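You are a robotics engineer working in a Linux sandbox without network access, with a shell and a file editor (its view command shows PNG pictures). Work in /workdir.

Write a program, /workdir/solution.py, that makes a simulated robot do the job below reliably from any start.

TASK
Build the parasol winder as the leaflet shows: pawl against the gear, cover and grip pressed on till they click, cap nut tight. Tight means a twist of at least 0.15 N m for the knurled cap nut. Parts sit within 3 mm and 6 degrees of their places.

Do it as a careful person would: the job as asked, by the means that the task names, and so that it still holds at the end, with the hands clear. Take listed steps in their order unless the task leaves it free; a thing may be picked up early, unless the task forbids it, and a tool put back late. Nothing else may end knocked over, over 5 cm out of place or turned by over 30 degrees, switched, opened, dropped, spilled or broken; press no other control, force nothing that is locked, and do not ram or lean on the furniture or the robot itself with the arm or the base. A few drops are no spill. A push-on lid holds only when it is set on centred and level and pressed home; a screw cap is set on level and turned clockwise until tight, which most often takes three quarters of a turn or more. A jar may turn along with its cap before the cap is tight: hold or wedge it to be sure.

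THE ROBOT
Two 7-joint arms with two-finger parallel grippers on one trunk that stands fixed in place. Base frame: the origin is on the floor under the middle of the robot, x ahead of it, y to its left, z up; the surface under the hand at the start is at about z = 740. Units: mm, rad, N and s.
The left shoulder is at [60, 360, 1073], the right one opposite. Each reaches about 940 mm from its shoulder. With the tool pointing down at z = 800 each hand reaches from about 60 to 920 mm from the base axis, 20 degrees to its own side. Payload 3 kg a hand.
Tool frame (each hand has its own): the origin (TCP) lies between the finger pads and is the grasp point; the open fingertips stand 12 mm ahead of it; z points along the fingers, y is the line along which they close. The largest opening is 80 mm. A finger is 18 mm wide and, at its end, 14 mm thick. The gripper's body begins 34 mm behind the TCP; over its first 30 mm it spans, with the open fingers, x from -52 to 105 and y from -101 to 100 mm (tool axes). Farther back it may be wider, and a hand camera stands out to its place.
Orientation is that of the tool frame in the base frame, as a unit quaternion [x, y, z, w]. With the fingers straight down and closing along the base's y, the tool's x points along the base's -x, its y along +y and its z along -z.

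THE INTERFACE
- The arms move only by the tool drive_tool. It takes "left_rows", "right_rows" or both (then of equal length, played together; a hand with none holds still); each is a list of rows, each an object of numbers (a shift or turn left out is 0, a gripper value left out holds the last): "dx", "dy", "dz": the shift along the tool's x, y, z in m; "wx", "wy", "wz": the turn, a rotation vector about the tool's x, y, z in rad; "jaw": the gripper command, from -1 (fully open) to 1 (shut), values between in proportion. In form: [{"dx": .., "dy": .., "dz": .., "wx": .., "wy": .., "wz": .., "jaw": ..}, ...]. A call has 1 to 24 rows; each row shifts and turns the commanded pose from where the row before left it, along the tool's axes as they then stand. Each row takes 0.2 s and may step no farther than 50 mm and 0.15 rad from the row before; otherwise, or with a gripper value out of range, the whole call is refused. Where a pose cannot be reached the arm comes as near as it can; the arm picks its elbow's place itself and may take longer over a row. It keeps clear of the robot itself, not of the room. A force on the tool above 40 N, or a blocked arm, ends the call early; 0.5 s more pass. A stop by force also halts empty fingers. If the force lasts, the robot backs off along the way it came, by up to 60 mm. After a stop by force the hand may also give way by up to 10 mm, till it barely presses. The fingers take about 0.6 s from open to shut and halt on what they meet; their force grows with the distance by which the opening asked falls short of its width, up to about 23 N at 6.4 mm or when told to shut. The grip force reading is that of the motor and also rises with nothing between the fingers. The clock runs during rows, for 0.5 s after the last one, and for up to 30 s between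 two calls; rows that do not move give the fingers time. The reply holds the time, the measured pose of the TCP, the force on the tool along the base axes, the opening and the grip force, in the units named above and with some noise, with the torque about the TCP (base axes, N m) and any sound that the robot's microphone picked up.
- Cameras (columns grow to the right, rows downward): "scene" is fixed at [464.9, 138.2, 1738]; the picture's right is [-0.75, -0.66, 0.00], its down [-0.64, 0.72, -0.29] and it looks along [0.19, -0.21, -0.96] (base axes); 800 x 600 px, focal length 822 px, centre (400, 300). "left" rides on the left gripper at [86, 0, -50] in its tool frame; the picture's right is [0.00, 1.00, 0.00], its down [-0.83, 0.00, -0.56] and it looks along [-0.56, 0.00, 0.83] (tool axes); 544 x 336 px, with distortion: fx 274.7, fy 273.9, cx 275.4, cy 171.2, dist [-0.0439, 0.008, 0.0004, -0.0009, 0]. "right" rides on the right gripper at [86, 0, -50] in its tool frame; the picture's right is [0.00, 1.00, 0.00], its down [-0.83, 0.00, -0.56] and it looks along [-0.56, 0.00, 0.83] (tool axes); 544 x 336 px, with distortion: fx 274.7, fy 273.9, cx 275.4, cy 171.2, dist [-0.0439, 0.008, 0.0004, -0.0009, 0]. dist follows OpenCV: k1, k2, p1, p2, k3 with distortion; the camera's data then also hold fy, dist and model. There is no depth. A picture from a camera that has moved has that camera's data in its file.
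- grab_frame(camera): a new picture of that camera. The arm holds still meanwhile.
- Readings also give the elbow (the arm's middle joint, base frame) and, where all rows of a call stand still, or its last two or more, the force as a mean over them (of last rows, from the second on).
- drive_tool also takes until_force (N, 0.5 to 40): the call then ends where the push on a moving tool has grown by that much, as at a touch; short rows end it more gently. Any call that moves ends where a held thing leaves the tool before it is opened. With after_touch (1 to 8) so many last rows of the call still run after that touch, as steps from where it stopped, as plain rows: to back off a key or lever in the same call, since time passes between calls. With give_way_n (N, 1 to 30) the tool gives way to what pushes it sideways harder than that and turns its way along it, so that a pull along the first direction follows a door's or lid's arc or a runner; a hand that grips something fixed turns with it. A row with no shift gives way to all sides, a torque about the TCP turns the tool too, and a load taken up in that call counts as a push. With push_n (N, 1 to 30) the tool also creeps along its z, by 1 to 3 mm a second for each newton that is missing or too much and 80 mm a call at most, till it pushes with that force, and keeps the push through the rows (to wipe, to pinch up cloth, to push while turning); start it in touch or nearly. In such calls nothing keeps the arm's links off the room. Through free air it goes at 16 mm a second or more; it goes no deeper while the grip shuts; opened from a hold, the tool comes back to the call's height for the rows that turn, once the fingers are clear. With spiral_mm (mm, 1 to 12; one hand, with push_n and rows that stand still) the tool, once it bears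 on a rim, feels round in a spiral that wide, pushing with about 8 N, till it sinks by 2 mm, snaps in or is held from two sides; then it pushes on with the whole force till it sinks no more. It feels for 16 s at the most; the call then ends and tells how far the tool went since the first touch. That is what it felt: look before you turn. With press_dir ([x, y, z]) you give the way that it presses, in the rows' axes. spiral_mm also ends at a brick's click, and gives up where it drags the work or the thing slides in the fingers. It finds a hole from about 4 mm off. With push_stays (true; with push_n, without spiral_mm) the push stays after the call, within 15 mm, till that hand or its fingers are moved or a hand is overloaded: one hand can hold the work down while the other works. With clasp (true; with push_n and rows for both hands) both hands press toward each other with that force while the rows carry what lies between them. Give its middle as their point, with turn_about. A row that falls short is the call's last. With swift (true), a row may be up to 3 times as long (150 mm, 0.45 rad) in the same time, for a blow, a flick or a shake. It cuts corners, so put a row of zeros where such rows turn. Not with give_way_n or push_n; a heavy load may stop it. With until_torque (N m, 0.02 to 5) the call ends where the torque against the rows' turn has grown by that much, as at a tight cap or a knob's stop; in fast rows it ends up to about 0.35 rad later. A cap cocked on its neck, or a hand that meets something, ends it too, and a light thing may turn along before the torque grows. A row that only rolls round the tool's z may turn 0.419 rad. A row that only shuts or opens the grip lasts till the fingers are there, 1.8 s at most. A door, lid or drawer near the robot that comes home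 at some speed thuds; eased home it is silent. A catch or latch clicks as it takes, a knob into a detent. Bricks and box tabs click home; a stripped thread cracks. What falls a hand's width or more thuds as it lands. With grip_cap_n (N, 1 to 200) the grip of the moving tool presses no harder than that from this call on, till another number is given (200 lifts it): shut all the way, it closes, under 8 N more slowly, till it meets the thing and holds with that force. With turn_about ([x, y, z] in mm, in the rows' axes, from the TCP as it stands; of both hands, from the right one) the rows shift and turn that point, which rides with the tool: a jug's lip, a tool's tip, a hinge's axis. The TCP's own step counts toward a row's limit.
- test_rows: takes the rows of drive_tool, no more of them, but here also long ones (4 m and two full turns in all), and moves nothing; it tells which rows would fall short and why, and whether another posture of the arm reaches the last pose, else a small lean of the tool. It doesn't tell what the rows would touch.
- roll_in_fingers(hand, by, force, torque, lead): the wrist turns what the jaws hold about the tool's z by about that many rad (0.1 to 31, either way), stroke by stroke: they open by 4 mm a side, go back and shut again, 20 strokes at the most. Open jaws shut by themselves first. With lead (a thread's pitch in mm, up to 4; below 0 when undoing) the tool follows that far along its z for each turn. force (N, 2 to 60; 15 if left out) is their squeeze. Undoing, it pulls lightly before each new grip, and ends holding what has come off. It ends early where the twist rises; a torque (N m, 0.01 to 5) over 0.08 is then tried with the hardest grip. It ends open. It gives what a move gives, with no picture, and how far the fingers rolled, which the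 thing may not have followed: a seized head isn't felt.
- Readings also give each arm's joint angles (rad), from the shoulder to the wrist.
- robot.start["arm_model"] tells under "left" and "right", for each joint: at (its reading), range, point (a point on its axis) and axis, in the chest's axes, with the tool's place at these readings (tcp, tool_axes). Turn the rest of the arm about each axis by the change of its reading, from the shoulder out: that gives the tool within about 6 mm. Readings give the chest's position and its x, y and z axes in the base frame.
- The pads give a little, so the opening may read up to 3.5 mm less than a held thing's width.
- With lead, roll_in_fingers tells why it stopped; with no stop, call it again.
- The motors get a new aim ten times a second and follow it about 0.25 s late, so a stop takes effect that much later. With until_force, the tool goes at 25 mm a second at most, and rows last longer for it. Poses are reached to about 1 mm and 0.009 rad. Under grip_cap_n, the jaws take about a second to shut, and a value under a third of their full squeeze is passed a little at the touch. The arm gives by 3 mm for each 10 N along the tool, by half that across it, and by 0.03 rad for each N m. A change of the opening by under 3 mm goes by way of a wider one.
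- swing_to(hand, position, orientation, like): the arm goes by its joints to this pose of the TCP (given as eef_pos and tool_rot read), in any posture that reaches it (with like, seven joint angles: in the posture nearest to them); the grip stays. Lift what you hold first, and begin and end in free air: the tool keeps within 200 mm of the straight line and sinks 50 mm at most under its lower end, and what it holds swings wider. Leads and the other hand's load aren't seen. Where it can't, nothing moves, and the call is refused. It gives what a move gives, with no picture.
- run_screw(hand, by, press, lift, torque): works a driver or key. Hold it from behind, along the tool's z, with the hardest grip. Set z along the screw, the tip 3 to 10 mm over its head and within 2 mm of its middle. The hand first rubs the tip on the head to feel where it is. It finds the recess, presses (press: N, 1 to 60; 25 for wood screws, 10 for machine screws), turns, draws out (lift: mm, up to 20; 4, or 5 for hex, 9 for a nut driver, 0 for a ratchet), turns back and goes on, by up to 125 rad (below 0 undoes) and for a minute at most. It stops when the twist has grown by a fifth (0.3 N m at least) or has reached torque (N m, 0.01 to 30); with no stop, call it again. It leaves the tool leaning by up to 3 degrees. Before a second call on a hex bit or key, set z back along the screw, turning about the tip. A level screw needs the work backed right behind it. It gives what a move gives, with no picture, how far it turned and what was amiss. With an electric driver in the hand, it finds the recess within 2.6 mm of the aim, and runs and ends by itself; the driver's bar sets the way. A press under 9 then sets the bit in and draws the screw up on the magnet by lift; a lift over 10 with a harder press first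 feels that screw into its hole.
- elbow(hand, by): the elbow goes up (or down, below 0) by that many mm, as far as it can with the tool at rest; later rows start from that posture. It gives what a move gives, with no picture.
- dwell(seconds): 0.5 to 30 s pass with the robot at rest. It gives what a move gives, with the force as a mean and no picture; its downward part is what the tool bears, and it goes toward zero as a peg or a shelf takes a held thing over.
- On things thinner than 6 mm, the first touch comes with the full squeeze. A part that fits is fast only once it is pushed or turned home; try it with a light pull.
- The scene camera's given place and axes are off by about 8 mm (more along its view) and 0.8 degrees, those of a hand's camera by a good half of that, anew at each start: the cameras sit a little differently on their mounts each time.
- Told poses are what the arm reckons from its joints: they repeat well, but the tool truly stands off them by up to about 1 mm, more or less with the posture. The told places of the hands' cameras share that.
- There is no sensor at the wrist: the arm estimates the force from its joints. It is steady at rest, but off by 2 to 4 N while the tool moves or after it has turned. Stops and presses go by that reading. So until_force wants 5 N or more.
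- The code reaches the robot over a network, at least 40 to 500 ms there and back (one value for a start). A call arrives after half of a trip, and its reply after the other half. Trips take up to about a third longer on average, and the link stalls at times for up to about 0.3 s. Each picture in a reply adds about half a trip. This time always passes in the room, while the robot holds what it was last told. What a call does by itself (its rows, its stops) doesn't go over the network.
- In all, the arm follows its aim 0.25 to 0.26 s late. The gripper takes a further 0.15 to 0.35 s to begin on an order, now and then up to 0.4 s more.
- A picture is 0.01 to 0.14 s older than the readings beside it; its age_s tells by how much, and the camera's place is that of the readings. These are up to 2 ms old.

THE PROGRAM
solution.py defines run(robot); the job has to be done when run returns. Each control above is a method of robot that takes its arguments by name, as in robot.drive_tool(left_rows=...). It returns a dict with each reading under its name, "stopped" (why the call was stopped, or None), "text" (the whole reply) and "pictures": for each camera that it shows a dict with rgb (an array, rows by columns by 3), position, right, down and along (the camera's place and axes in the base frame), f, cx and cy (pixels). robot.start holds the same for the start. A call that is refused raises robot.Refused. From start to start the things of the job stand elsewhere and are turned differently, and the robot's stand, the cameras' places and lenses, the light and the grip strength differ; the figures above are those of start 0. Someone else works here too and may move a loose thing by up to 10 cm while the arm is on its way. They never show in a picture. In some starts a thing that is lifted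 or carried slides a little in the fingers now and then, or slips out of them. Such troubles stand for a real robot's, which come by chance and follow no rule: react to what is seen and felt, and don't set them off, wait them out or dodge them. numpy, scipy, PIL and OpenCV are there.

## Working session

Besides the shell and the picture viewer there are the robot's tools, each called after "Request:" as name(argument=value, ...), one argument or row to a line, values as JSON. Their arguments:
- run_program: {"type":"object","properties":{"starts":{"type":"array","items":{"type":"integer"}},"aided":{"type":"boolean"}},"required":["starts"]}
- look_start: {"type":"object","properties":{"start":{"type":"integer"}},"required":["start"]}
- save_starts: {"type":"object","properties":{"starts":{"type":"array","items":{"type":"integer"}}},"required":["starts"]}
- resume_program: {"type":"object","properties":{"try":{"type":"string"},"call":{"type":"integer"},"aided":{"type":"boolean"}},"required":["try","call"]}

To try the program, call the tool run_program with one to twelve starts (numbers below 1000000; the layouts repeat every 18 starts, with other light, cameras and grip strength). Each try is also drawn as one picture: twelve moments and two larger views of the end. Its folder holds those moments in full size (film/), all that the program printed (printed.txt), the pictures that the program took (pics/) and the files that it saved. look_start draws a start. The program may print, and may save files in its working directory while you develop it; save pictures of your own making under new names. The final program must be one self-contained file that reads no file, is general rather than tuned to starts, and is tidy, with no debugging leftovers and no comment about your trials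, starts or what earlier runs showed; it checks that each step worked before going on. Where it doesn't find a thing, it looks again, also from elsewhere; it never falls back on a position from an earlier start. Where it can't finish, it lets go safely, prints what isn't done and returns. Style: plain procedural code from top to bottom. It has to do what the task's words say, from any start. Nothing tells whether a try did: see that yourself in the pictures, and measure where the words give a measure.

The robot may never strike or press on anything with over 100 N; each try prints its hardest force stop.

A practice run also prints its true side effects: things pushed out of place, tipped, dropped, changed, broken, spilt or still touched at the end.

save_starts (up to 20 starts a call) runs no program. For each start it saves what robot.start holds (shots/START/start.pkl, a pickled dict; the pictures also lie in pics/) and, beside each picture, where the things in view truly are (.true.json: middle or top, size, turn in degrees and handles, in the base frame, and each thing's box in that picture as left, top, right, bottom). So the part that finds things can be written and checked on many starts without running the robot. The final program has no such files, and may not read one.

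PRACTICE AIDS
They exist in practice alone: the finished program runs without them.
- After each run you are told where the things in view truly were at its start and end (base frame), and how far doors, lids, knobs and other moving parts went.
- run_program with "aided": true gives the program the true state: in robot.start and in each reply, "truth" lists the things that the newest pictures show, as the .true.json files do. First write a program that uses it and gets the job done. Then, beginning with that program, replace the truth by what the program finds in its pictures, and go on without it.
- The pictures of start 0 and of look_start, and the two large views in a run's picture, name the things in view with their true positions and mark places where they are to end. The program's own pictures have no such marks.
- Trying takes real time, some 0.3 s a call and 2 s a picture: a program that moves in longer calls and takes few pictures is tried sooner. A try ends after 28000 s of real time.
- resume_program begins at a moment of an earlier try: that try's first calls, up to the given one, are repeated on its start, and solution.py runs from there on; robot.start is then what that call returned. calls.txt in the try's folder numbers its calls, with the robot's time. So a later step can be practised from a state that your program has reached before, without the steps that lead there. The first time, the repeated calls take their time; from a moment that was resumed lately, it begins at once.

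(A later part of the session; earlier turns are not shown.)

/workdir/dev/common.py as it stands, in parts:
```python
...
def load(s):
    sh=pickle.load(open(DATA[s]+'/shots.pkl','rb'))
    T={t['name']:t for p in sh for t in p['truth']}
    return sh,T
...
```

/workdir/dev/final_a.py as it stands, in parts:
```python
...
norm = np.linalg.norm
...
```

```bash
cd /workdir && export OMP_NUM_THREADS=1 OPENBLAS_NUM_THREADS=1 && cat > dev/t20.py <<'EOF'
import glob, json, os, sys, cv2, numpy as np
H={52:(610,-30),53:(610,-80),54:(660,-30),55:(610,-30),56:(710,-30),57:(610,20),58:(610,70),59:(660,-30),60:(610,20),61:(660,20),62:(660,-80),63:(610,20)}
def px(j,p):
    d=np.array(p)-j['position']; z=d@j['along']
    return np.array([j['cx']+j['f']*(d@j['right'])/z, j['cy']+j['f']*(d@j['down'])/z]),z
def crop(f,p,rx,ry,size):
    j=json.load(open(f)); im=cv2.imread(f[:-4]+'png'); c,z=px(j,p); s=j['f']/z
    return cv2.resize(cv2.getRectSubPix(im,(int(2*rx*s),int(2*ry*s)),tuple(map(float,c))),size,interpolation=cv2.INTER_CUBIC)
A=[];B=[]
for s,(x,y) in H.items():
    d=glob.glob(f'/workdir/runs/03[67]_start{s}')[0]
    fs=sorted(glob.glob(d+'/pics/*t.json'),key=lambda f:int(os.path.basename(f).split('_')[0]))
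    pawl=(x+11,y-20,844); cand=[]
    for f in fs:
        j=json.load(open(f)); c,z=px(j,pawl)
        if 60<z<190 and abs(c[0]-275)<60 and 100<c[1]<230:
            im=crop(f,pawl,9,9,(20,20)).astype(float)
            if ((im[...,2]>1.7*im[...,1])&(im[...,2]>50)).mean()>0.15: cand.append(f)
    t=crop(cand[-1],(x+2,y-2,843),40,30,(400,300)); cv2.putText(t,f'{s} {os.path.basename(cand[-1])[:-5]}',(5,20),0,0.6,(0,255,255),2); A.append(t)
    t=cv2.resize(cv2.imread(fs[-1][:-4]+'png')[:,48:496],(400,300)); cv2.putText(t,f'{s} {os.path.basename(fs[-1])[:-5]}',(5,20),0,0.6,(0,255,255),2); B.append(t)
for n,L in (('pawl',A),('end',B)):
    cv2.imwrite(f'/workdir/dev/chk_{n}.png',np.vstack([np.hstack(L[i:i+4]) for i in (0,4,8)]))
EOF
python3 dev/t20.py
```

```text
(no output)
```

View /workdir/dev/chk_pawl.png

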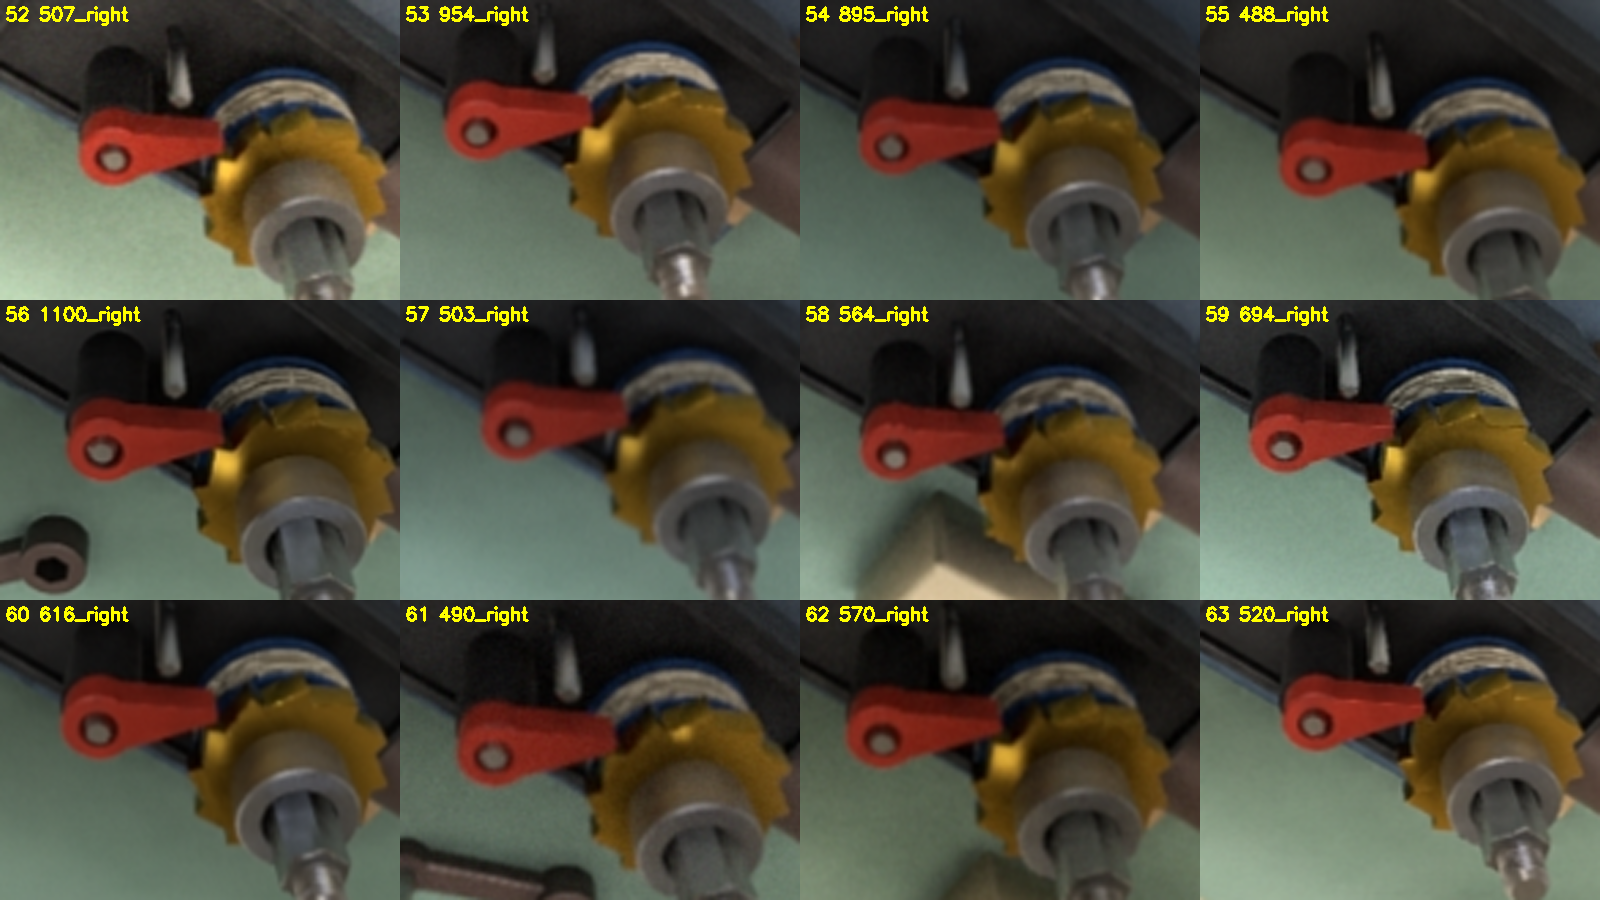

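View /workdir/dev/chk_end.png

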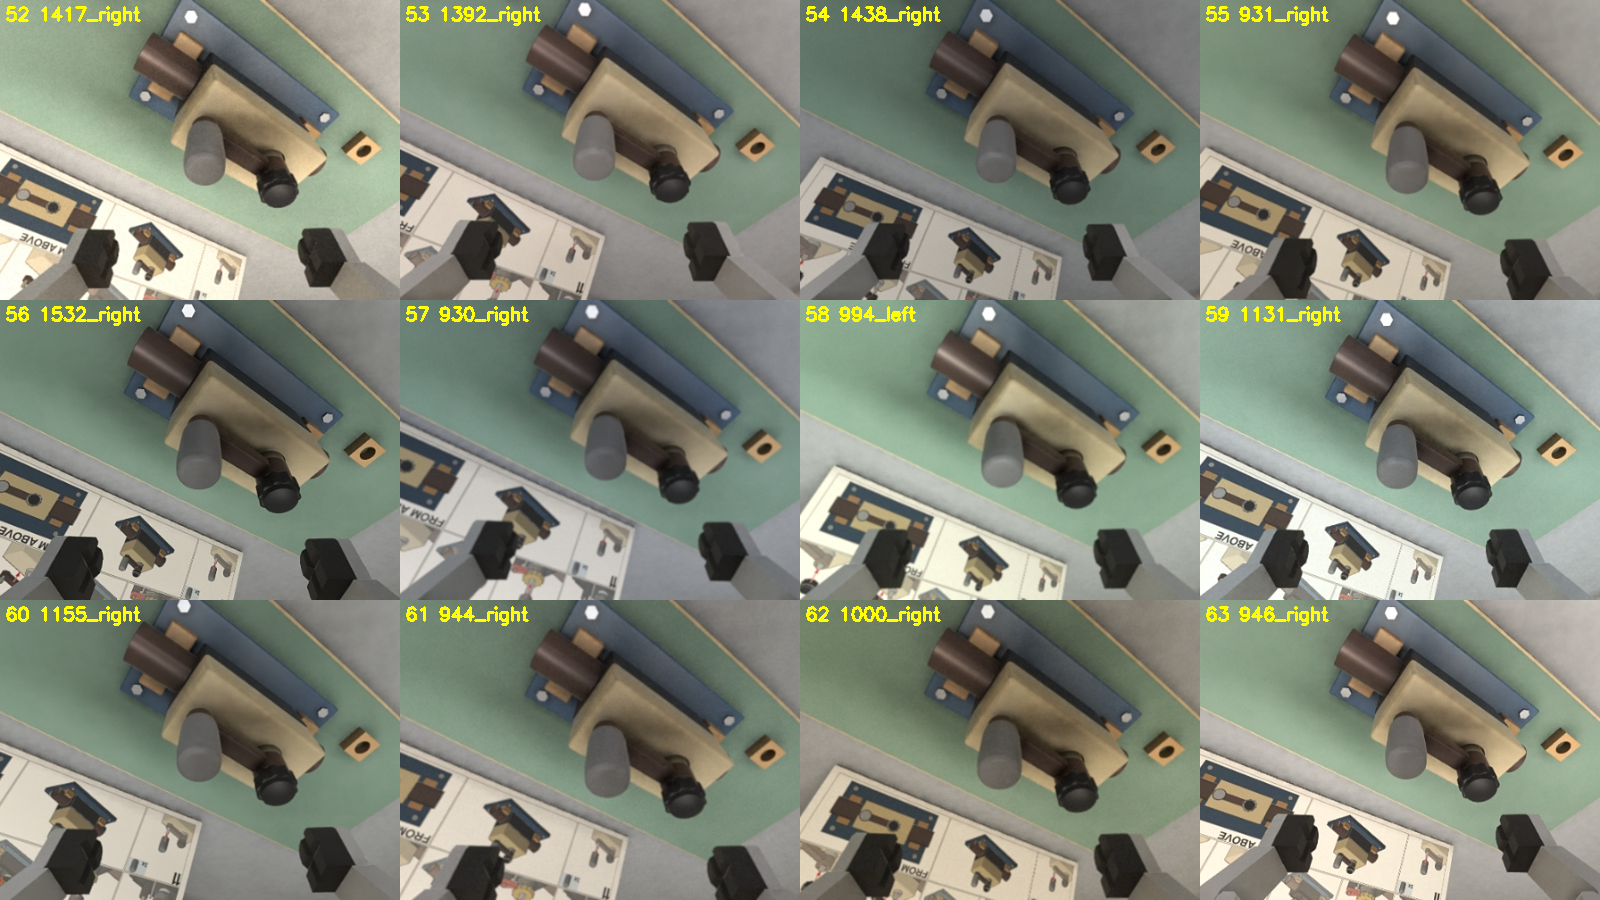

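```bash
cd /workdir && cat > dev/t21.py <<'EOF'
import glob, json, os, sys, cv2, numpy as np
for d in sorted(glob.glob('/workdir/runs/'+sys.argv[1]+'_start*')):
    fs=sorted(glob.glob(d+'/pics/*t.json'),key=lambda f:int(os.path.basename(f).split('_')[0]))
    n=0
    for f in fs:
        j=json.load(open(f)); R=np.array([j['right'],j['down'],j['along']]).T
        C=np.array([[0,1,0],[-.83,0,-.56],[-.56,0,.83]]).T
        t=np.array(j['position'])-R@C.T@np.array([86,0,-50])
        n+=np.linalg.norm(t-(520,290,930))<6
    print(os.path.basename(d),'surveys',n,'|',' '.join(l[14:].strip() for l in open(d+'/printed.txt') if l.startswith('Trying')))
EOF
python3 dev/t21.py '03[67]'
python3 - <<'EOF'
import glob, json, os, cv2, numpy as np
d='/workdir/runs/037_start60'
fs=sorted(glob.glob(d+'/pics/*t.json'),key=lambda f:int(os.path.basename(f).split('_')[0]))
L=[]
for f in fs:
    j=json.load(open(f)); v=np.array([529,-243,755])-j['position']; z=v@j['along']
    if np.linalg.norm(v)<175 and z/np.linalg.norm(v)>0.75:
        t=cv2.imread(f[:-4]+'png'); cv2.putText(t,os.path.basename(f),(5,20),0,0.6,(0,255,255),2); L.append(t)
print(len(L)); L=(L+[L[0]*0]*9)[:9]
cv2.imwrite('/workdir/dev/chk_60.png',np.vstack([np.hstack(L[i:i+3]) for i in (0,3,6)]))
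EOF
```

```text
036_start52 surveys 3 | the grip slipped in or from the fingers. the grip slipped in or from the fingers.
036_start53 surveys 4 | the spool slipped in or from the fingers. the cover slipped in or from the fingers. the cover slipped in or from the fingers.
036_start54 surveys 4 | the bush slipped in or from the fingers. the bush is not where it was seen. the nut slipped in or from the fingers.
036_start55 surveys 1 | 
036_start56 surveys 5 | the gear is not where it was seen. the pawl slipped in or from the fingers. the spacer slipped in or from the fingers.
036_start57 surveys 1 | 
037_start58 surveys 1 | 
037_start59 surveys 2 | 
037_start60 surveys 3 | the gear did not come up. the crank is not where it was seen.
037_start61 surveys 1 | 
037_start62 surveys 1 | 
037_start63 surveys 1 | 
8
```

View /workdir/dev/chk_60.png

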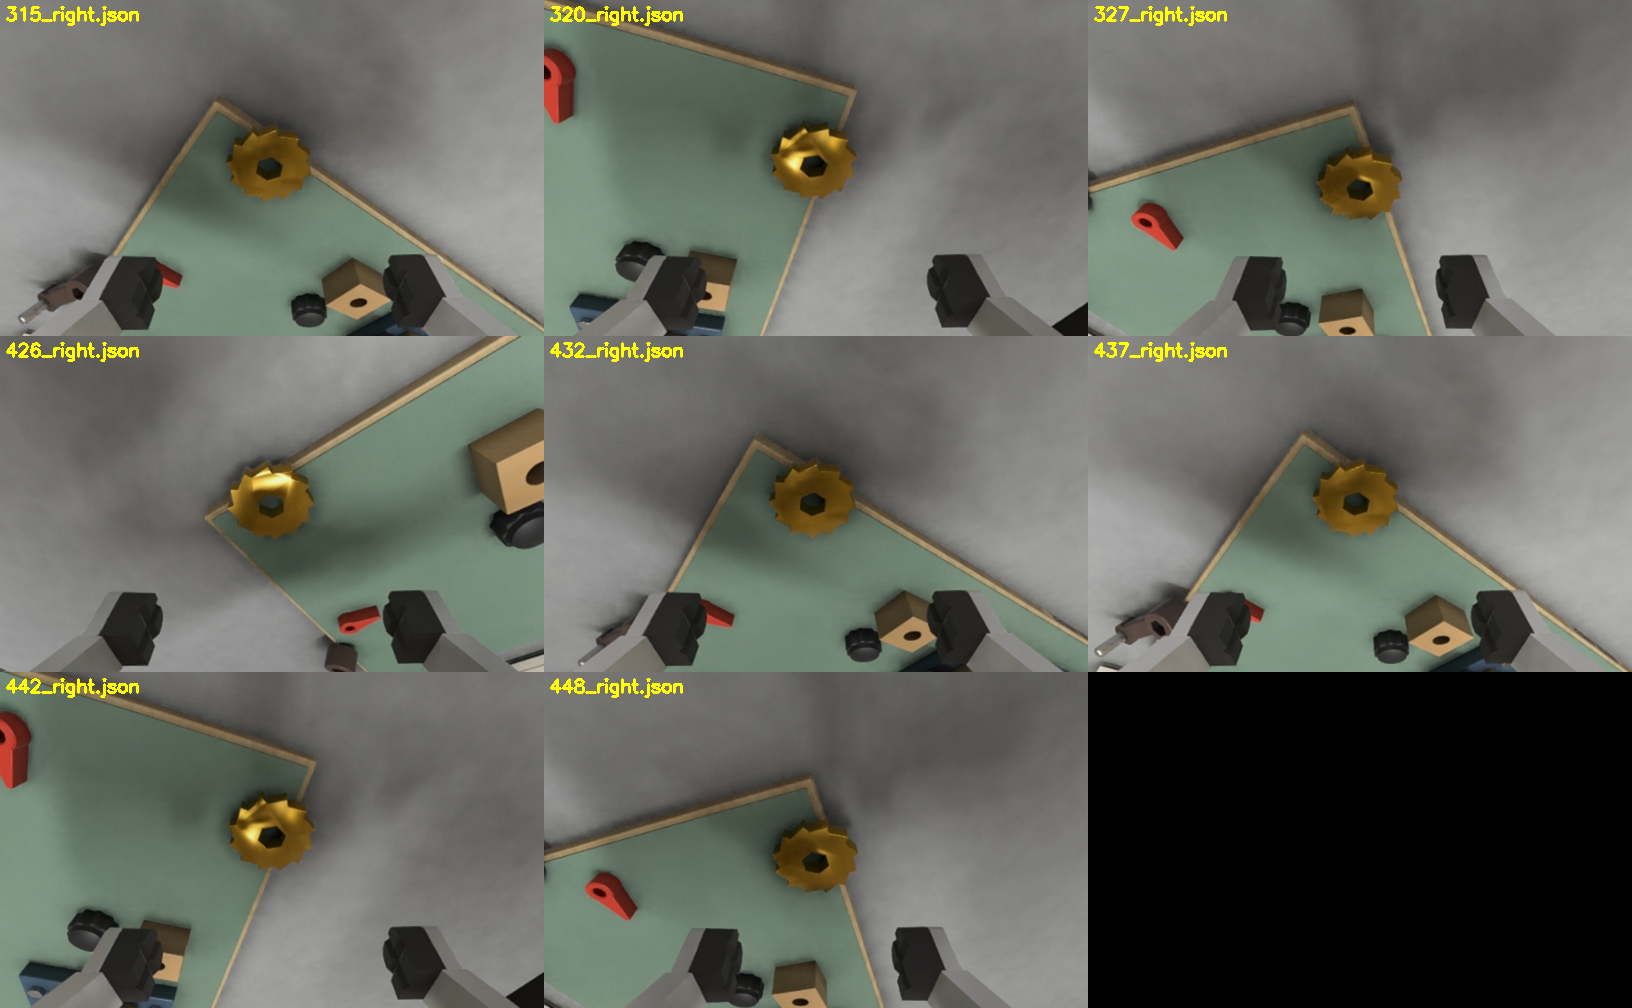

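Request:
run_program(
  starts=[64,65,66,67,68,69,70,71],
)

```text
start 64: the program ran to its end; ended at 2037 s after 1209 calls; force stops 0; side effects: none; picture: runs/038_start64/film.png
truly, at the start (base frame, mm): small white bush middle [521.0, 15.0, 760.0], turned 111.0 degrees; winder spindle middle [513.0, 84.0, 782.0], turned 19.0 degrees; cord spool middle [524.0, 197.0, 760.0], turned -129.0 degrees; brass ratchet gear middle [434.0, -219.0, 744.0], turned -142.0 degrees; spacer sleeve middle [616.0, 220.0, 758.0], turned -95.0 degrees; crank arm middle [628.0, -299.0, 762.0], turned 94.0 degrees; red pawl middle [574.0, -230.0, 755.0], turned 148.0 degrees; beige winder cover middle [720.0, 210.0, 772.0], turned -90.0 degrees; knurled cap nut middle [583.0, -182.0, 759.0], turned -64.0 degrees; grey crank grip middle [728.0, -254.0, 770.0], turned -99.0 degrees; winder housing middle [610.0, 20.0, 798.0], turned -90.0 degrees; winder job board middle [645.0, 20.0, 755.0], turned -90.0 degrees; winder leaflet middle [905.0, -39.0, 873.0], turned -91.0 degrees
truly, at the end (base frame, mm): brass ratchet gear middle [610.0, 39.0, 840.0], turned -161.0 degrees; spacer sleeve middle [610.0, 39.0, 851.0], turned 156.0 degrees; crank arm middle [610.0, 10.0, 872.0], turned -91.0 degrees; beige winder cover middle [610.0, 20.0, 829.0], turned -90.0 degrees; knurled cap nut middle [610.0, 38.0, 882.0], turned -153.0 degrees; grey crank grip middle [609.0, -22.0, 887.0], turned -128.0 degrees
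Trying again: the spacer is not where it was seen.
Trying again: the cover slipped in or from the fingers.
The winder is built.

start 65: the program ran to its end; ended at 1452 s after 886 calls; force stops 0; side effects: none; picture: runs/038_start65/film.png
truly, at the start (base frame, mm): small white bush middle [572.0, 284.0, 760.0], turned 84.0 degrees; winder spindle middle [555.0, -129.0, 793.0], turned 75.0 degrees; cord spool middle [545.0, 353.0, 760.0], turned 39.0 degrees; brass ratchet gear middle [595.0, -214.0, 755.0], turned -53.0 degrees; spacer sleeve middle [476.0, 266.0, 747.0], turned 92.0 degrees; crank arm middle [742.0, 132.0, 765.0], turned -158.0 degrees; red pawl middle [674.0, -183.0, 755.0], turned -147.0 degrees; beige winder cover middle [734.0, 319.0, 772.0], turned 63.0 degrees; knurled cap nut middle [650.0, -90.0, 759.0], turned 90.0 degrees; grey crank grip middle [758.0, -178.0, 770.0], turned -110.0 degrees; winder housing middle [610.0, 70.0, 798.0], turned -90.0 degrees; winder job board middle [645.0, 70.0, 755.0], turned -90.0 degrees
truly, at the end (base frame, mm): spacer sleeve middle [611.0, 88.0, 851.0], turned 49.0 degrees; crank arm middle [610.0, 59.0, 871.0], turned -91.0 degrees; beige winder cover middle [610.0, 71.0, 829.0], turned -90.0 degrees; knurled cap nut middle [610.0, 88.0, 882.0], turned 29.0 degrees; grey crank grip middle [610.0, 28.0, 886.0], turned -160.0 degrees; winder housing middle [610.0, 71.0, 798.0], turned -90.0 degrees
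The winder is built.

start 66: the program ran to its end; ended at 1659 s after 1000 calls; force stops 0; side effects: none; picture: runs/038_start66/film.png
truly, at the start (base frame, mm): small white bush middle [478.0, 60.0, 749.0], turned -148.0 degrees; winder spindle middle [479.0, -152.0, 782.0], turned -176.0 degrees; cord spool middle [476.0, -43.0, 749.0], turned 9.0 degrees; brass ratchet gear middle [538.0, -240.0, 755.0], turned -110.0 degrees; spacer sleeve middle [526.0, 145.0, 758.0], turned -180.0 degrees; crank arm middle [739.0, 20.0, 765.0], turned -104.0 degrees; red pawl middle [607.0, -262.0, 755.0], turned -168.0 degrees; beige winder cover middle [718.0, 232.0, 772.0], turned 88.0 degrees; knurled cap nut middle [700.0, -105.0, 759.0], turned 87.0 degrees; grey crank grip middle [720.0, -275.0, 770.0], turned 90.0 degrees; winder housing middle [610.0, -30.0, 798.0], turned -90.0 degrees; winder job board middle [645.0, -30.0, 755.0], turned -90.0 degrees; winder leaflet middle [888.0, -32.0, 873.0], turned -91.0 degrees
truly, at the end (base frame, mm): spacer sleeve middle [611.0, -11.0, 851.0], turned 103.0 degrees; crank arm middle [610.0, -40.0, 871.0], turned -91.0 degrees; beige winder cover middle [610.0, -29.0, 829.0], turned -91.0 degrees; knurled cap nut middle [611.0, -11.0, 882.0], turned -128.0 degrees; grey crank grip middle [610.0, -71.0, 886.0], turned 50.0 degrees
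Trying again: the gear slipped in or from the fingers.
Trying again: the left hand did not get where it should.
The winder is built.

start 67: the program ran to its end; ended at 1385 s after 872 calls; force stops 0; side effects: none; picture: runs/038_start67/film.png
truly, at the start (base frame, mm): small white bush middle [716.0, 298.0, 760.0], turned -38.0 degrees; winder spindle middle [718.0, 119.0, 793.0], turned 98.0 degrees; cord spool middle [725.0, 53.0, 760.0], turned 119.0 degrees; brass ratchet gear middle [428.0, -177.0, 744.0], turned -152.0 degrees; spacer sleeve middle [781.0, 173.0, 752.0], turned 57.0 degrees; crank arm middle [486.0, -36.0, 760.0], turned 151.0 degrees; red pawl middle [637.0, -262.0, 755.0], turned -51.0 degrees; beige winder cover middle [720.0, 210.0, 772.0], turned -90.0 degrees; knurled cap nut middle [532.0, -151.0, 759.0], turned 152.0 degrees; grey crank grip middle [682.0, -207.0, 770.0], turned 167.0 degrees; winder housing middle [610.0, 20.0, 798.0], turned -90.0 degrees; winder job board middle [645.0, 20.0, 755.0], turned -90.0 degrees
truly, at the end (base frame, mm): spacer sleeve middle [611.0, 39.0, 851.0], turned -45.0 degrees; crank arm middle [610.0, 10.0, 872.0], turned -91.0 degrees; beige winder cover middle [610.0, 21.0, 829.0], turned -90.0 degrees; knurled cap nut middle [611.0, 39.0, 882.0], turned 119.0 degrees; grey crank grip middle [609.0, -21.0, 887.0], turned 104.0 degrees
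The winder is built.

start 68: the program ran to its end; ended at 1713 s after 945 calls; force stops 0; side effects: none; picture: runs/038_start68/film.png
truly, at the start (base frame, mm): small white bush middle [500.0, 135.0, 749.0], turned 154.0 degrees; winder spindle middle [699.0, 127.0, 793.0], turned -169.0 degrees; cord spool middle [609.0, 298.0, 760.0], turned -30.0 degrees; brass ratchet gear middle [537.0, -228.0, 755.0], turned 67.0 degrees; spacer sleeve middle [482.0, 53.0, 747.0], turned -149.0 degrees; crank arm middle [721.0, -22.0, 765.0], turned 138.0 degrees; red pawl middle [613.0, -253.0, 755.0], turned -140.0 degrees; beige winder cover middle [711.0, 271.0, 772.0], turned -25.0 degrees; knurled cap nut middle [619.0, -160.0, 759.0], turned -17.0 degrees; grey crank grip middle [726.0, -263.0, 770.0], turned -159.0 degrees; winder housing middle [610.0, 20.0, 798.0], turned -90.0 degrees; winder job board middle [645.0, 20.0, 755.0], turned -90.0 degrees
truly, at the end (base frame, mm): spacer sleeve middle [610.0, 38.0, 851.0], turned -160.0 degrees; crank arm middle [609.0, 9.0, 871.0], turned -91.0 degrees; beige winder cover middle [610.0, 20.0, 829.0], turned -90.0 degrees; knurled cap nut middle [610.0, 38.0, 882.0], turned -158.0 degrees; grey crank grip middle [609.0, -22.0, 886.0], turned 142.0 degrees
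Trying again: the gear slipped in or from the fingers.
Trying again: the pawl slipped in or from the fingers.
The winder is built.

start 69: the program ran to its end; ended at 2337 s after 1370 calls; force stops 0; side effects: none; picture: runs/038_start69/film.png
truly, at the start (base frame, mm): small white bush middle [483.0, 114.0, 749.0], turned -41.0 degrees; winder spindle middle [727.0, 7.0, 793.0], turned -96.0 degrees; cord spool middle [512.0, -75.0, 757.0], turned -131.0 degrees; brass ratchet gear middle [565.0, -275.0, 755.0], turned 90.0 degrees; spacer sleeve middle [495.0, 250.0, 747.0], turned 25.0 degrees; crank arm middle [473.0, -135.0, 754.0], turned 170.0 degrees; red pawl middle [669.0, -305.0, 755.0], turned 106.0 degrees; beige winder cover middle [700.0, 226.0, 772.0], turned 140.0 degrees; knurled cap nut middle [673.0, -172.0, 759.0], turned -90.0 degrees; grey crank grip middle [737.0, -287.0, 770.0], turned 107.0 degrees; winder housing middle [610.0, -30.0, 798.0], turned -90.0 degrees; winder job board middle [645.0, -30.0, 755.0], turned -90.0 degrees; winder leaflet middle [912.0, 34.0, 873.0], turned -92.0 degrees
truly, at the end (base frame, mm): spacer sleeve middle [610.0, -10.0, 851.0], turned -29.0 degrees; crank arm middle [610.0, -39.0, 872.0], turned -91.0 degrees; beige winder cover middle [610.0, -29.0, 829.0], turned -90.0 degrees; knurled cap nut middle [610.0, -11.0, 882.0], turned 153.0 degrees; grey crank grip middle [610.0, -71.0, 887.0], turned 72.0 degrees
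Trying again: the spacer slipped in or from the fingers.
Trying again: the spacer slipped in or from the fingers.
Trying again: the crank slipped in or from the fingers.
The winder is built.

start 70: the program ran to its end; ended at 1416 s after 879 calls; force stops 0; side effects: none; picture: runs/038_start70/film.png
truly, at the start (base frame, mm): small white bush middle [723.0, -5.0, 760.0], turned 104.0 degrees; winder spindle middle [605.0, -337.0, 782.0], turned -118.0 degrees; cord spool middle [530.0, 233.0, 760.0], turned -109.0 degrees; brass ratchet gear middle [372.0, -133.0, 744.0], turned -18.0 degrees; spacer sleeve middle [533.0, 301.0, 747.0], turned -94.0 degrees; crank arm middle [751.0, -189.0, 765.0], turned -147.0 degrees; red pawl middle [664.0, -252.0, 755.0], turned -150.0 degrees; beige winder cover middle [687.0, 178.0, 772.0], turned -59.0 degrees; knurled cap nut middle [638.0, -167.0, 759.0], turned 33.0 degrees; grey crank grip middle [763.0, -296.0, 770.0], turned 10.0 degrees; winder housing middle [610.0, -30.0, 798.0], turned -90.0 degrees; winder job board middle [645.0, -30.0, 755.0], turned -90.0 degrees
truly, at the end (base frame, mm): spacer sleeve middle [611.0, -11.0, 851.0], turned -112.0 degrees; crank arm middle [610.0, -40.0, 871.0], turned -91.0 degrees; beige winder cover middle [610.0, -30.0, 829.0], turned -90.0 degrees; knurled cap nut middle [611.0, -12.0, 882.0], turned 89.0 degrees; grey crank grip middle [610.0, -72.0, 886.0], turned 112.0 degrees
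The winder is built.

start 71: the program ran to its end; ended at 1912 s after 1049 calls; force stops 0; side effects: none; picture: runs/038_start71/film.png
truly, at the start (base frame, mm): small white bush middle [694.0, -37.0, 760.0], turned 98.0 degrees; winder spindle middle [633.0, -282.0, 793.0], turned 35.0 degrees; cord spool middle [494.0, 20.0, 749.0], turned 13.0 degrees; brass ratchet gear middle [553.0, -361.0, 755.0], turned 168.0 degrees; spacer sleeve middle [556.0, 231.0, 752.0], turned 109.0 degrees; crank arm middle [495.0, -125.0, 760.0], turned -124.0 degrees; red pawl middle [684.0, -316.0, 755.0], turned -171.0 degrees; beige winder cover middle [712.0, 127.0, 772.0], turned -100.0 degrees; knurled cap nut middle [670.0, -218.0, 759.0], turned 81.0 degrees; grey crank grip middle [767.0, -278.0, 770.0], turned -74.0 degrees; winder housing middle [610.0, -80.0, 798.0], turned -90.0 degrees; winder job board middle [645.0, -80.0, 755.0], turned -90.0 degrees
truly, at the end (base frame, mm): spacer sleeve middle [611.0, -62.0, 851.0], turned -64.0 degrees; crank arm middle [610.0, -91.0, 871.0], turned -91.0 degrees; beige winder cover middle [610.0, -80.0, 829.0], turned -90.0 degrees; knurled cap nut middle [611.0, -62.0, 882.0], turned -31.0 degrees; grey crank grip middle [609.0, -122.0, 886.0], turned -96.0 degrees; winder housing middle [610.0, -80.0, 798.0], turned -90.0 degrees
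Trying again: the nut is not where it was seen.
Trying again: the left hand did not get where it should.
The winder is built.
```

```bash
cd /workdir && md5sum solution.py && python3 dev/t21.py 038 && cat > dev/t22.py <<'EOF'
import glob, json, os, sys, numpy as np
d='/workdir/runs/'+sys.argv[1]
fs=sorted(glob.glob(d+'/pics/*t.json'),key=lambda f:int(os.path.basename(f).split('_')[0]))
C=np.array([[0,1,0],[-.83,0,-.56],[-.56,0,.83]]).T
out=[]
for f in fs[28:]:
    j=json.load(open(f)); R=np.array([j['right'],j['down'],j['along']]).T
    t=np.array(j['position'])-R@C.T@np.array([86,0,-50])
    n,h=os.path.basename(f)[:-5].split('_')
    out.append(f"{n}{h[0]}({t[0]:.0f},{t[1]:.0f},{t[2]:.0f})")
print(' '.join(out))
EOF
python3 dev/t22.py 038_start66; echo; python3 dev/t22.py 038_start71
```

```text
efb35e050b2a46618ab61d60441854cd  solution.py
038_start64 surveys 3 | the spacer is not where it was seen. the cover slipped in or from the fingers.
038_start65 surveys 1 | 
038_start66 surveys 2 | the gear slipped in or from the fingers. the left hand did not get where it should.
038_start67 surveys 1 | 
038_start68 surveys 2 | the gear slipped in or from the fingers. the pawl slipped in or from the fingers.
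038_start69 surveys 4 | the spacer slipped in or from the fingers. the spacer slipped in or from the fingers. the crank slipped in or from the fingers.
038_start70 surveys 1 | 
038_start71 surveys 2 | the nut is not where it was seen. the left hand did not get where it should.
159l(488,58,812) 166l(478,61,810) 177l(610,-10,848) 188l(619,-16,882) 193l(618,-5,881) 203r(488,-145,847) 209r(477,-141,847) 216r(480,-150,849) 226r(612,-11,890) 238r(619,-16,903) 243r(619,-5,903) 249r(486,-40,812) 254r(477,-32,812) 261r(477,-41,812) 270r(611,-11,922) 284r(620,-16,905) 289r(619,-4,906) 295r(548,-235,819) 301r(538,-229,819) 307r(539,-238,814) 322r(619,-16,919) 327r(619,-5,918) 335l(400,290,931) 339l(520,290,931) 343l(639,290,931) 347l(750,290,930) 351l(750,90,930) 356l(640,90,931) 360l(500,91,931) 364l(360,91,931) 370r(400,-289,931) 374r(521,-289,932) 379r(641,-289,932) 383r(750,-289,931) 387r(750,-90,931) 391r(641,-89,931) 395r(501,-89,931) 399r(360,-89,931) 405r(548,-245,821) 410r(547,-233,820) 415r(548,-234,819) 421r(537,-227,818) 427r(538,-237,814) 436r(612,-11,913) 449r(620,-16,918) 454r(619,-4,918) 461r(616,-266,820) 466r(613,-254,820) 472r(616,-260,813) 482r(622,-50,876) 492r(624,-50,919) 497r(624,-38,919) 505r(621,-49,898) 519r(624,-49,920) 524r(624,-38,919) 533l(529,137,821) 538l(536,147,821) 544l(526,146,814) 554l(611,-9,913) 565l(619,-16,928) 571l(618,-5,927) 580r(620,-17,918) 585r(619,-5,918) 590r(624,-49,919) 595r(624,-38,919) 604l(722,242,835) 611l(707,238,835) 618l(726,232,835) 625l(709,226,835) 633l(717,229,843) 643l(610,-25,944) 655l(605,-24,915) 660l(604,-32,915) 665l(748,15,827) 670l(748,27,827) 677l(746,48,820) 686l(610,-9,919) 696l(619,-44,933) 700l(617,-33,934) 709r(705,-111,822) 714r(706,-103,847) 720r(701,-104,813) 729r(612,-9,912) 738r(620,-17,959) 742r(619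,-5,959) 746r(620,-45,935) 750r(619,-33,935) 757l(618,-15,958) 760l(618,-5,958) 785r(620,-45,935) 789r(619,-34,934) 797l(619,-16,958) 800l(618,-4,957) 993r(619,-16,959) 996r(619,-4,959) 1000r(620,-44,935) 1004r(619,-33,935) 1009r(729,-271,834) 1014r(721,-263,834) 1020r(720,-274,825) 1030r(614,-70,929) 1040r(619,-76,950) 1043r(619,-64,950) 1047r(614,-69,953) 1060r(619,-76,949) 1063r(619,-64,950)

159r(685,-40,850) 166r(691,-36,822) 177r(607,-61,846) 189r(616,-66,883) 194r(615,-55,882) 201r(640,-280,858) 206r(633,-271,858) 213r(630,-281,859) 223r(607,-60,890) 235r(616,-66,903) 241r(615,-55,902) 246r(491,31,813) 251r(481,24,813) 259r(491,21,811) 269r(607,-61,922) 282r(616,-66,905) 287r(615,-55,905) 294r(560,-360,818) 299r(553,-351,819) 306r(550,-361,814) 315r(608,-61,913) 327r(616,-67,918) 333r(615,-55,917) 339r(691,-319,819) 344r(688,-308,819) 351r(690,-313,812) 360r(619,-100,875) 371r(621,-100,918) 376r(620,-88,918) 383r(618,-99,897) 398r(621,-100,918) 403r(620,-88,918) 411r(618,-100,897) 426r(621,-100,919) 431r(620,-87,918) 439l(561,236,815) 444l(546,259,808) 451l(561,224,815) 457l(542,231,815) 466l(554,238,809) 477l(607,-62,919) 487l(617,-68,927) 493l(616,-56,927) 502r(615,-67,918) 507r(615,-56,918) 512r(621,-100,918) 518r(620,-88,918) 526l(702,119,835) 531l(714,117,835) 538l(699,130,835) 545l(719,128,835) 552l(711,131,843) 562l(609,-77,943) 573l(603,-77,915) 578l(602,-84,915) 588r(501,-125,823) 593r(486,-131,824) 599r(488,-118,848) 606r(482,-120,823) 614r(505,-100,818) 623r(607,-61,921) 634r(616,-95,934) 639r(615,-83,934) 643r(664,-207,821) 648r(673,-221,821) 654r(677,-217,821) 661r(673,-217,845) 671r(616,-66,958) 674r(615,-55,958) 680l(399,289,931) 684l(519,289,931) 688l(639,289,931) 692l(749,290,931) 696l(750,89,931) 700l(639,89,931) 704l(499,89,931) 708l(360,89,931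) 715r(398,-290,932) 719r(519,-290,931) 723r(639,-290,932) 727r(749,-290,932) 731r(749,-90,931) 735r(639,-90,932) 739r(498,-90,932) 743r(358,-90,932) 748r(636,-233,812) 753r(604,-220,844) 759r(605,-219,845) 764r(612,-224,820) 770r(609,-217,815) 779r(608,-63,914) 789r(615,-67,958) 792r(615,-55,959) 796r(616,-95,934) 801r(615,-83,935) 808l(617,-68,957) 811l(616,-57,958) 833r(616,-95,934) 837r(615,-84,934) 846l(617,-69,958) 849l(616,-57,958) 1045r(616,-67,959) 1048r(615,-55,958) 1052r(616,-95,934) 1056r(615,-84,934) 1062r(774,-278,833) 1067r(759,-285,834) 1073r(764,-277,824) 1082r(609,-121,927) 1091r(616,-127,949) 1094r(615,-114,949) 1098r(609,-121,953) 1112r(616,-126,949) 1115r(615,-115,949)
```

```bash
cd /workdir && python3 - <<'EOF'
import glob, os
for run,pic in (('038_start66',760),('038_start71',811)):
    d='/workdir/runs/'+run
    ns=sorted(int(os.path.basename(f).split('_')[0]) for f in glob.glob(d+'/pics/*t.json'))[2:]
    L=open(d+'/calls.txt').read().splitlines()
    g=[i for i,l in enumerate(L) if 'grab_frame' in l]
    k=ns.index(pic); print(run,len(ns),len(g)); print(' | '.join(L[g[k]:g[k+1]+1])); print(' | '.join(L[g[k+4]:g[k+4]+22]))
EOF
cat > solution.py <<'EOF'
def run(robot):
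    print(robot.start["stopped"]); print(robot.start["text"])
EOF
```

```text
038_start66 132 132
702 1137.9 s grab_frame | 703 1140.6 s swing_to | 704 1142.1 s swing_to | 705 1143.7 s swing_to | 706 1145.4 s drive_tool | 707 1147.7 s swing_to | 708 1150.1 s swing_to | 709 1151.4 s drive_tool | 710 1154.3 s drive_tool | 711 1156.3 s drive_tool | 712 1157.5 s drive_tool | 713 1159.5 s swing_to | 714 1161.2 s swing_to | 715 1162.2 s drive_tool | 716 1163.3 s drive_tool | 717 1165.2 s drive_tool | 718 1166.7 s drive_tool | 719 1168.3 s swing_to | 720 1169.9 s swing_to | 721 1171.5 s drive_tool | 722 1174.6 s swing_to | 723 1177.8 s swing_to | 724 1178.8 s drive_tool | 725 1180.0 s dwell | 726 1180.2 s grab_frame
741 1202.8 s grab_frame | 742 1205.1 s swing_to | 743 1206.6 s swing_to | 744 1208.2 s swing_to | 745 1210.0 s drive_tool | 746 1212.3 s swing_to | 747 1214.7 s swing_to | 748 1216.0 s drive_tool | 749 1218.7 s drive_tool | 750 1221.4 s drive_tool | 751 1222.7 s drive_tool | 752 1224.9 s swing_to | 753 1227.1 s swing_to | 754 1228.8 s swing_to | 755 1230.7 s drive_tool | 756 1233.0 s drive_tool | 757 1234.1 s drive_tool | 758 1235.5 s drive_tool | 759 1237.2 s drive_tool | 760 1239.7 s drive_tool | 761 1242.0 s drive_tool | 762 1244.7 s drive_tool
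038_start71 140 140
750 1344.8 s grab_frame | 751 1347.8 s swing_to | 752 1349.6 s swing_to | 753 1351.4 s swing_to | 754 1352.8 s drive_tool | 755 1355.5 s swing_to | 756 1358.0 s swing_to | 757 1359.4 s drive_tool | 758 1362.2 s drive_tool | 759 1364.7 s drive_tool | 760 1366.2 s drive_tool | 761 1368.3 s swing_to | 762 1369.5 s drive_tool | 763 1370.9 s drive_tool | 764 1372.9 s drive_tool | 765 1374.6 s drive_tool | 766 1376.3 s swing_to | 767 1378.2 s drive_tool | 768 1381.4 s swing_to | 769 1384.7 s swing_to | 770 1385.9 s drive_tool | 771 1387.3 s dwell | 772 1387.6 s grab_frame
787 1412.0 s grab_frame | 788 1415.1 s swing_to | 789 1417.6 s swing_to | 790 1419.3 s swing_to | 791 1420.9 s drive_tool | 792 1423.5 s swing_to | 793 1426.0 s swing_to | 794 1427.5 s drive_tool | 795 1430.3 s drive_tool | 796 1433.1 s drive_tool | 797 1434.7 s drive_tool | 798 1437.1 s swing_to | 799 1438.7 s swing_to | 800 1440.7 s swing_to | 801 1441.9 s drive_tool | 802 1444.4 s drive_tool | 803 1445.6 s drive_tool | 804 1447.3 s drive_tool | 805 1449.1 s drive_tool | 806 1451.0 s drive_tool | 807 1452.5 s drive_tool | 808 1455.3 s drive_tool
```

Request:
resume_program(
  try="038_start71",
  call=762,
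)

```text
start 71: the program ran to its end; ended at 1370 s after 0 calls; force stops 0; side effects: pw arm is still touched; picture: runs/039_start71/film.png
truly, at the start (base frame, mm): small white bush middle [694.0, -37.0, 760.0], turned 98.0 degrees; winder spindle middle [633.0, -282.0, 793.0], turned 35.0 degrees; cord spool middle [494.0, 20.0, 749.0], turned 13.0 degrees; brass ratchet gear middle [553.0, -361.0, 755.0], turned 168.0 degrees; spacer sleeve middle [556.0, 231.0, 752.0], turned 109.0 degrees; crank arm middle [495.0, -125.0, 760.0], turned -124.0 degrees; red pawl middle [684.0, -316.0, 755.0], turned -171.0 degrees; beige winder cover middle [712.0, 127.0, 772.0], turned -100.0 degrees; knurled cap nut middle [670.0, -218.0, 759.0], turned 81.0 degrees; grey crank grip middle [767.0, -278.0, 770.0], turned -74.0 degrees; winder housing middle [610.0, -80.0, 798.0], turned -90.0 degrees; winder job board middle [645.0, -80.0, 755.0], turned -90.0 degrees
truly, at the end (base frame, mm): small white bush middle [611.0, -62.0, 805.0], turned 159.0 degrees; cord spool middle [611.0, -62.0, 827.0], turned 91.0 degrees; spacer sleeve middle [611.0, -62.0, 851.0], turned -52.0 degrees; crank arm middle [611.0, -91.0, 871.0], turned -89.0 degrees; beige winder cover middle [610.0, -80.0, 829.0], turned -90.0 degrees; knurled cap nut middle [611.0, -62.0, 889.0], turned 91.0 degrees; grey crank grip middle [767.0, -278.0, 770.0], turned -74.0 degrees; winder housing middle [610.0, -80.0, 798.0], turned -90.0 degrees; winder job board middle [645.0, -80.0, 755.0], turned -90.0 degrees; winder leaflet middle [920.0, -171.0, 873.0], turned -92.0 degrees
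None
time_s: 1369.5
left_eef_pos: [463.3, 226.0, 981.9]
left_tool_rot: [0.125, 0.992, 0.002, 0.0]
left_ft_force: [0.5, 0.2, 1.2]
left_mean force: [0.46, 0.04, 1.35]
left_moment: [-0.04, -0.03, 0.12]
left_gripper_width: 45.4
left_grasp_force: 0.1
left_joint angles: [0.305, -0.239, 0.016, 2.587, 0.002, 0.792, 0.07]
left_elbow: [65.0, 357.0, 1400.0]
right_eef_pos: [611.6, -127.7, 869.6]
right_tool_rot: [-0.62, 0.621, 0.338, 0.34]
right_ft_force: [1.4, -0.3, 0.2]
right_mean force: [1.45, -0.55, 0.01]
right_moment: [0.01, 0.14, 0.06]
right_gripper_width: 17.3
right_grasp_force: 4.6
right_joint angles: [-0.042, 0.506, 0.251, 2.068, 1.286, 0.908, -2.421]
right_elbow: [284.0, -349.0, 1311.0]
left joints allow a turn about the tool's z of: [3.84, -2.094]
chest position: [0.1, 0.1, 1072.7]
chest axes: [[1.0, 0.0, 0.0], [0.0, 1.0, 0.0], [0.0, 0.0, 1.0]]
```

Request:
resume_program(
  try="038_start66",
  call=715,
)

```text
start 66: the program ran to its end; ended at 1162 s after 0 calls; force stops 0; side effects: pw arm is still touched; picture: runs/040_start66/film.png
truly, at the start (base frame, mm): small white bush middle [478.0, 60.0, 749.0], turned -148.0 degrees; winder spindle middle [479.0, -152.0, 782.0], turned -176.0 degrees; cord spool middle [476.0, -43.0, 749.0], turned 9.0 degrees; brass ratchet gear middle [538.0, -240.0, 755.0], turned -110.0 degrees; spacer sleeve middle [526.0, 145.0, 758.0], turned -180.0 degrees; crank arm middle [739.0, 20.0, 765.0], turned -104.0 degrees; red pawl middle [607.0, -262.0, 755.0], turned -168.0 degrees; beige winder cover middle [718.0, 232.0, 772.0], turned 88.0 degrees; knurled cap nut middle [700.0, -105.0, 759.0], turned 87.0 degrees; grey crank grip middle [720.0, -275.0, 770.0], turned 90.0 degrees; winder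 housing middle [610.0, -30.0, 798.0], turned -90.0 degrees; winder job board middle [645.0, -30.0, 755.0], turned -90.0 degrees; winder leaflet middle [888.0, -32.0, 873.0], turned -91.0 degrees
truly, at the end (base frame, mm): spacer sleeve middle [610.0, -11.0, 851.0], turned 118.0 degrees; crank arm middle [611.0, -40.0, 871.0], turned -87.0 degrees; beige winder cover middle [610.0, -30.0, 829.0], turned -91.0 degrees; knurled cap nut middle [610.0, -11.0, 889.0], turned -22.0 degrees; winder housing middle [610.0, -30.0, 798.0], turned -90.0 degrees; winder job board middle [645.0, -30.0, 755.0], turned -90.0 degrees; winder leaflet middle [888.0, -32.0, 873.0], turned -91.0 degrees
None
time_s: 1162.2
left_eef_pos: [533.2, 121.8, 965.2]
left_tool_rot: [0.246, 0.969, 0.002, -0.003]
left_ft_force: [0.4, 0.5, 0.2]
left_mean force: [0.65, 0.52, 0.45]
left_moment: [-0.1, 0.09, -0.07]
left_gripper_width: 45.3
left_grasp_force: 0.0
left_joint angles: [0.363, 0.089, 0.105, 2.251, -0.016, 0.808, -0.019]
left_elbow: [159.0, 313.1, 1381.0]
right_eef_pos: [613.3, -78.8, 871.1]
right_tool_rot: [-0.62, 0.622, 0.338, 0.338]
right_ft_force: [-0.9, 1.8, -1.3]
right_mean force: [-0.39, 1.5, -0.79]
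right_moment: [0.02, 0.0, -0.34]
right_gripper_width: 17.4
right_grasp_force: 4.1
right_joint angles: [0.031, 0.534, 0.278, 2.025, 1.326, 0.845, -2.382]
right_elbow: [287.9, -330.0, 1304.9]
left joints allow a turn about the tool's z of: [3.665, -2.094]
chest position: [-0.0, -0.1, 1073.0]
chest axes: [[1.0, 0.0, 0.0], [0.0, 1.0, 0.0], [0.0, 0.0, 1.0]]
```

Request:
resume_program(
  try="038_start71",
  call=761,
)

```text
start 71: the program ran to its end; ended at 1368 s after 0 calls; force stops 0; side effects: pw arm is still touched; picture: runs/041_start71/film.png
truly, at the start (base frame, mm): small white bush middle [694.0, -37.0, 760.0], turned 98.0 degrees; winder spindle middle [633.0, -282.0, 793.0], turned 35.0 degrees; cord spool middle [494.0, 20.0, 749.0], turned 13.0 degrees; brass ratchet gear middle [553.0, -361.0, 755.0], turned 168.0 degrees; spacer sleeve middle [556.0, 231.0, 752.0], turned 109.0 degrees; crank arm middle [495.0, -125.0, 760.0], turned -124.0 degrees; red pawl middle [684.0, -316.0, 755.0], turned -171.0 degrees; beige winder cover middle [712.0, 127.0, 772.0], turned -100.0 degrees; knurled cap nut middle [670.0, -218.0, 759.0], turned 81.0 degrees; grey crank grip middle [767.0, -278.0, 770.0], turned -74.0 degrees; winder housing middle [610.0, -80.0, 798.0], turned -90.0 degrees; winder job board middle [645.0, -80.0, 755.0], turned -90.0 degrees
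truly, at the end (base frame, mm): small white bush middle [611.0, -62.0, 805.0], turned 159.0 degrees; cord spool middle [611.0, -62.0, 827.0], turned 91.0 degrees; spacer sleeve middle [611.0, -62.0, 851.0], turned -52.0 degrees; crank arm middle [611.0, -91.0, 871.0], turned -89.0 degrees; beige winder cover middle [610.0, -80.0, 829.0], turned -90.0 degrees; knurled cap nut middle [611.0, -62.0, 889.0], turned 91.0 degrees; grey crank grip middle [767.0, -278.0, 770.0], turned -74.0 degrees; winder housing middle [610.0, -80.0, 798.0], turned -90.0 degrees; winder job board middle [645.0, -80.0, 755.0], turned -90.0 degrees; winder leaflet middle [920.0, -171.0, 873.0], turned -92.0 degrees
stopped (right hand): the held thing left the tool; the commanded pose is now the measured one
time_s: 1368.3
left_eef_pos: [463.3, 226.0, 981.9]
left_tool_rot: [0.125, 0.992, 0.002, 0.0]
left_ft_force: [0.9, -0.5, 1.5]
left_moment: [-0.02, 0.0, 0.13]
left_gripper_width: 38.4
left_grasp_force: 0.0
left_joint angles: [0.305, -0.237, 0.016, 2.587, 0.002, 0.792, 0.07]
left_elbow: [64.8, 357.0, 1400.1]
right_eef_pos: [611.8, -127.7, 869.5]
right_tool_rot: [-0.62, 0.621, 0.338, 0.34]
right_ft_force: [1.7, -0.7, 0.1]
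right_moment: [0.02, 0.13, 0.09]
right_gripper_width: 17.3
right_grasp_force: 5.0
right_joint angles: [-0.04, 0.506, 0.251, 2.068, 1.286, 0.908, -2.421]
right_elbow: [283.9, -349.0, 1311.1]
chest position: [0.1, 0.1, 1072.7]
chest axes: [[1.0, 0.0, 0.0], [0.0, 1.0, 0.0], [0.0, 0.0, 1.0]]
stopped (right hand): the held thing left the tool; the commanded pose is now the measured one
```

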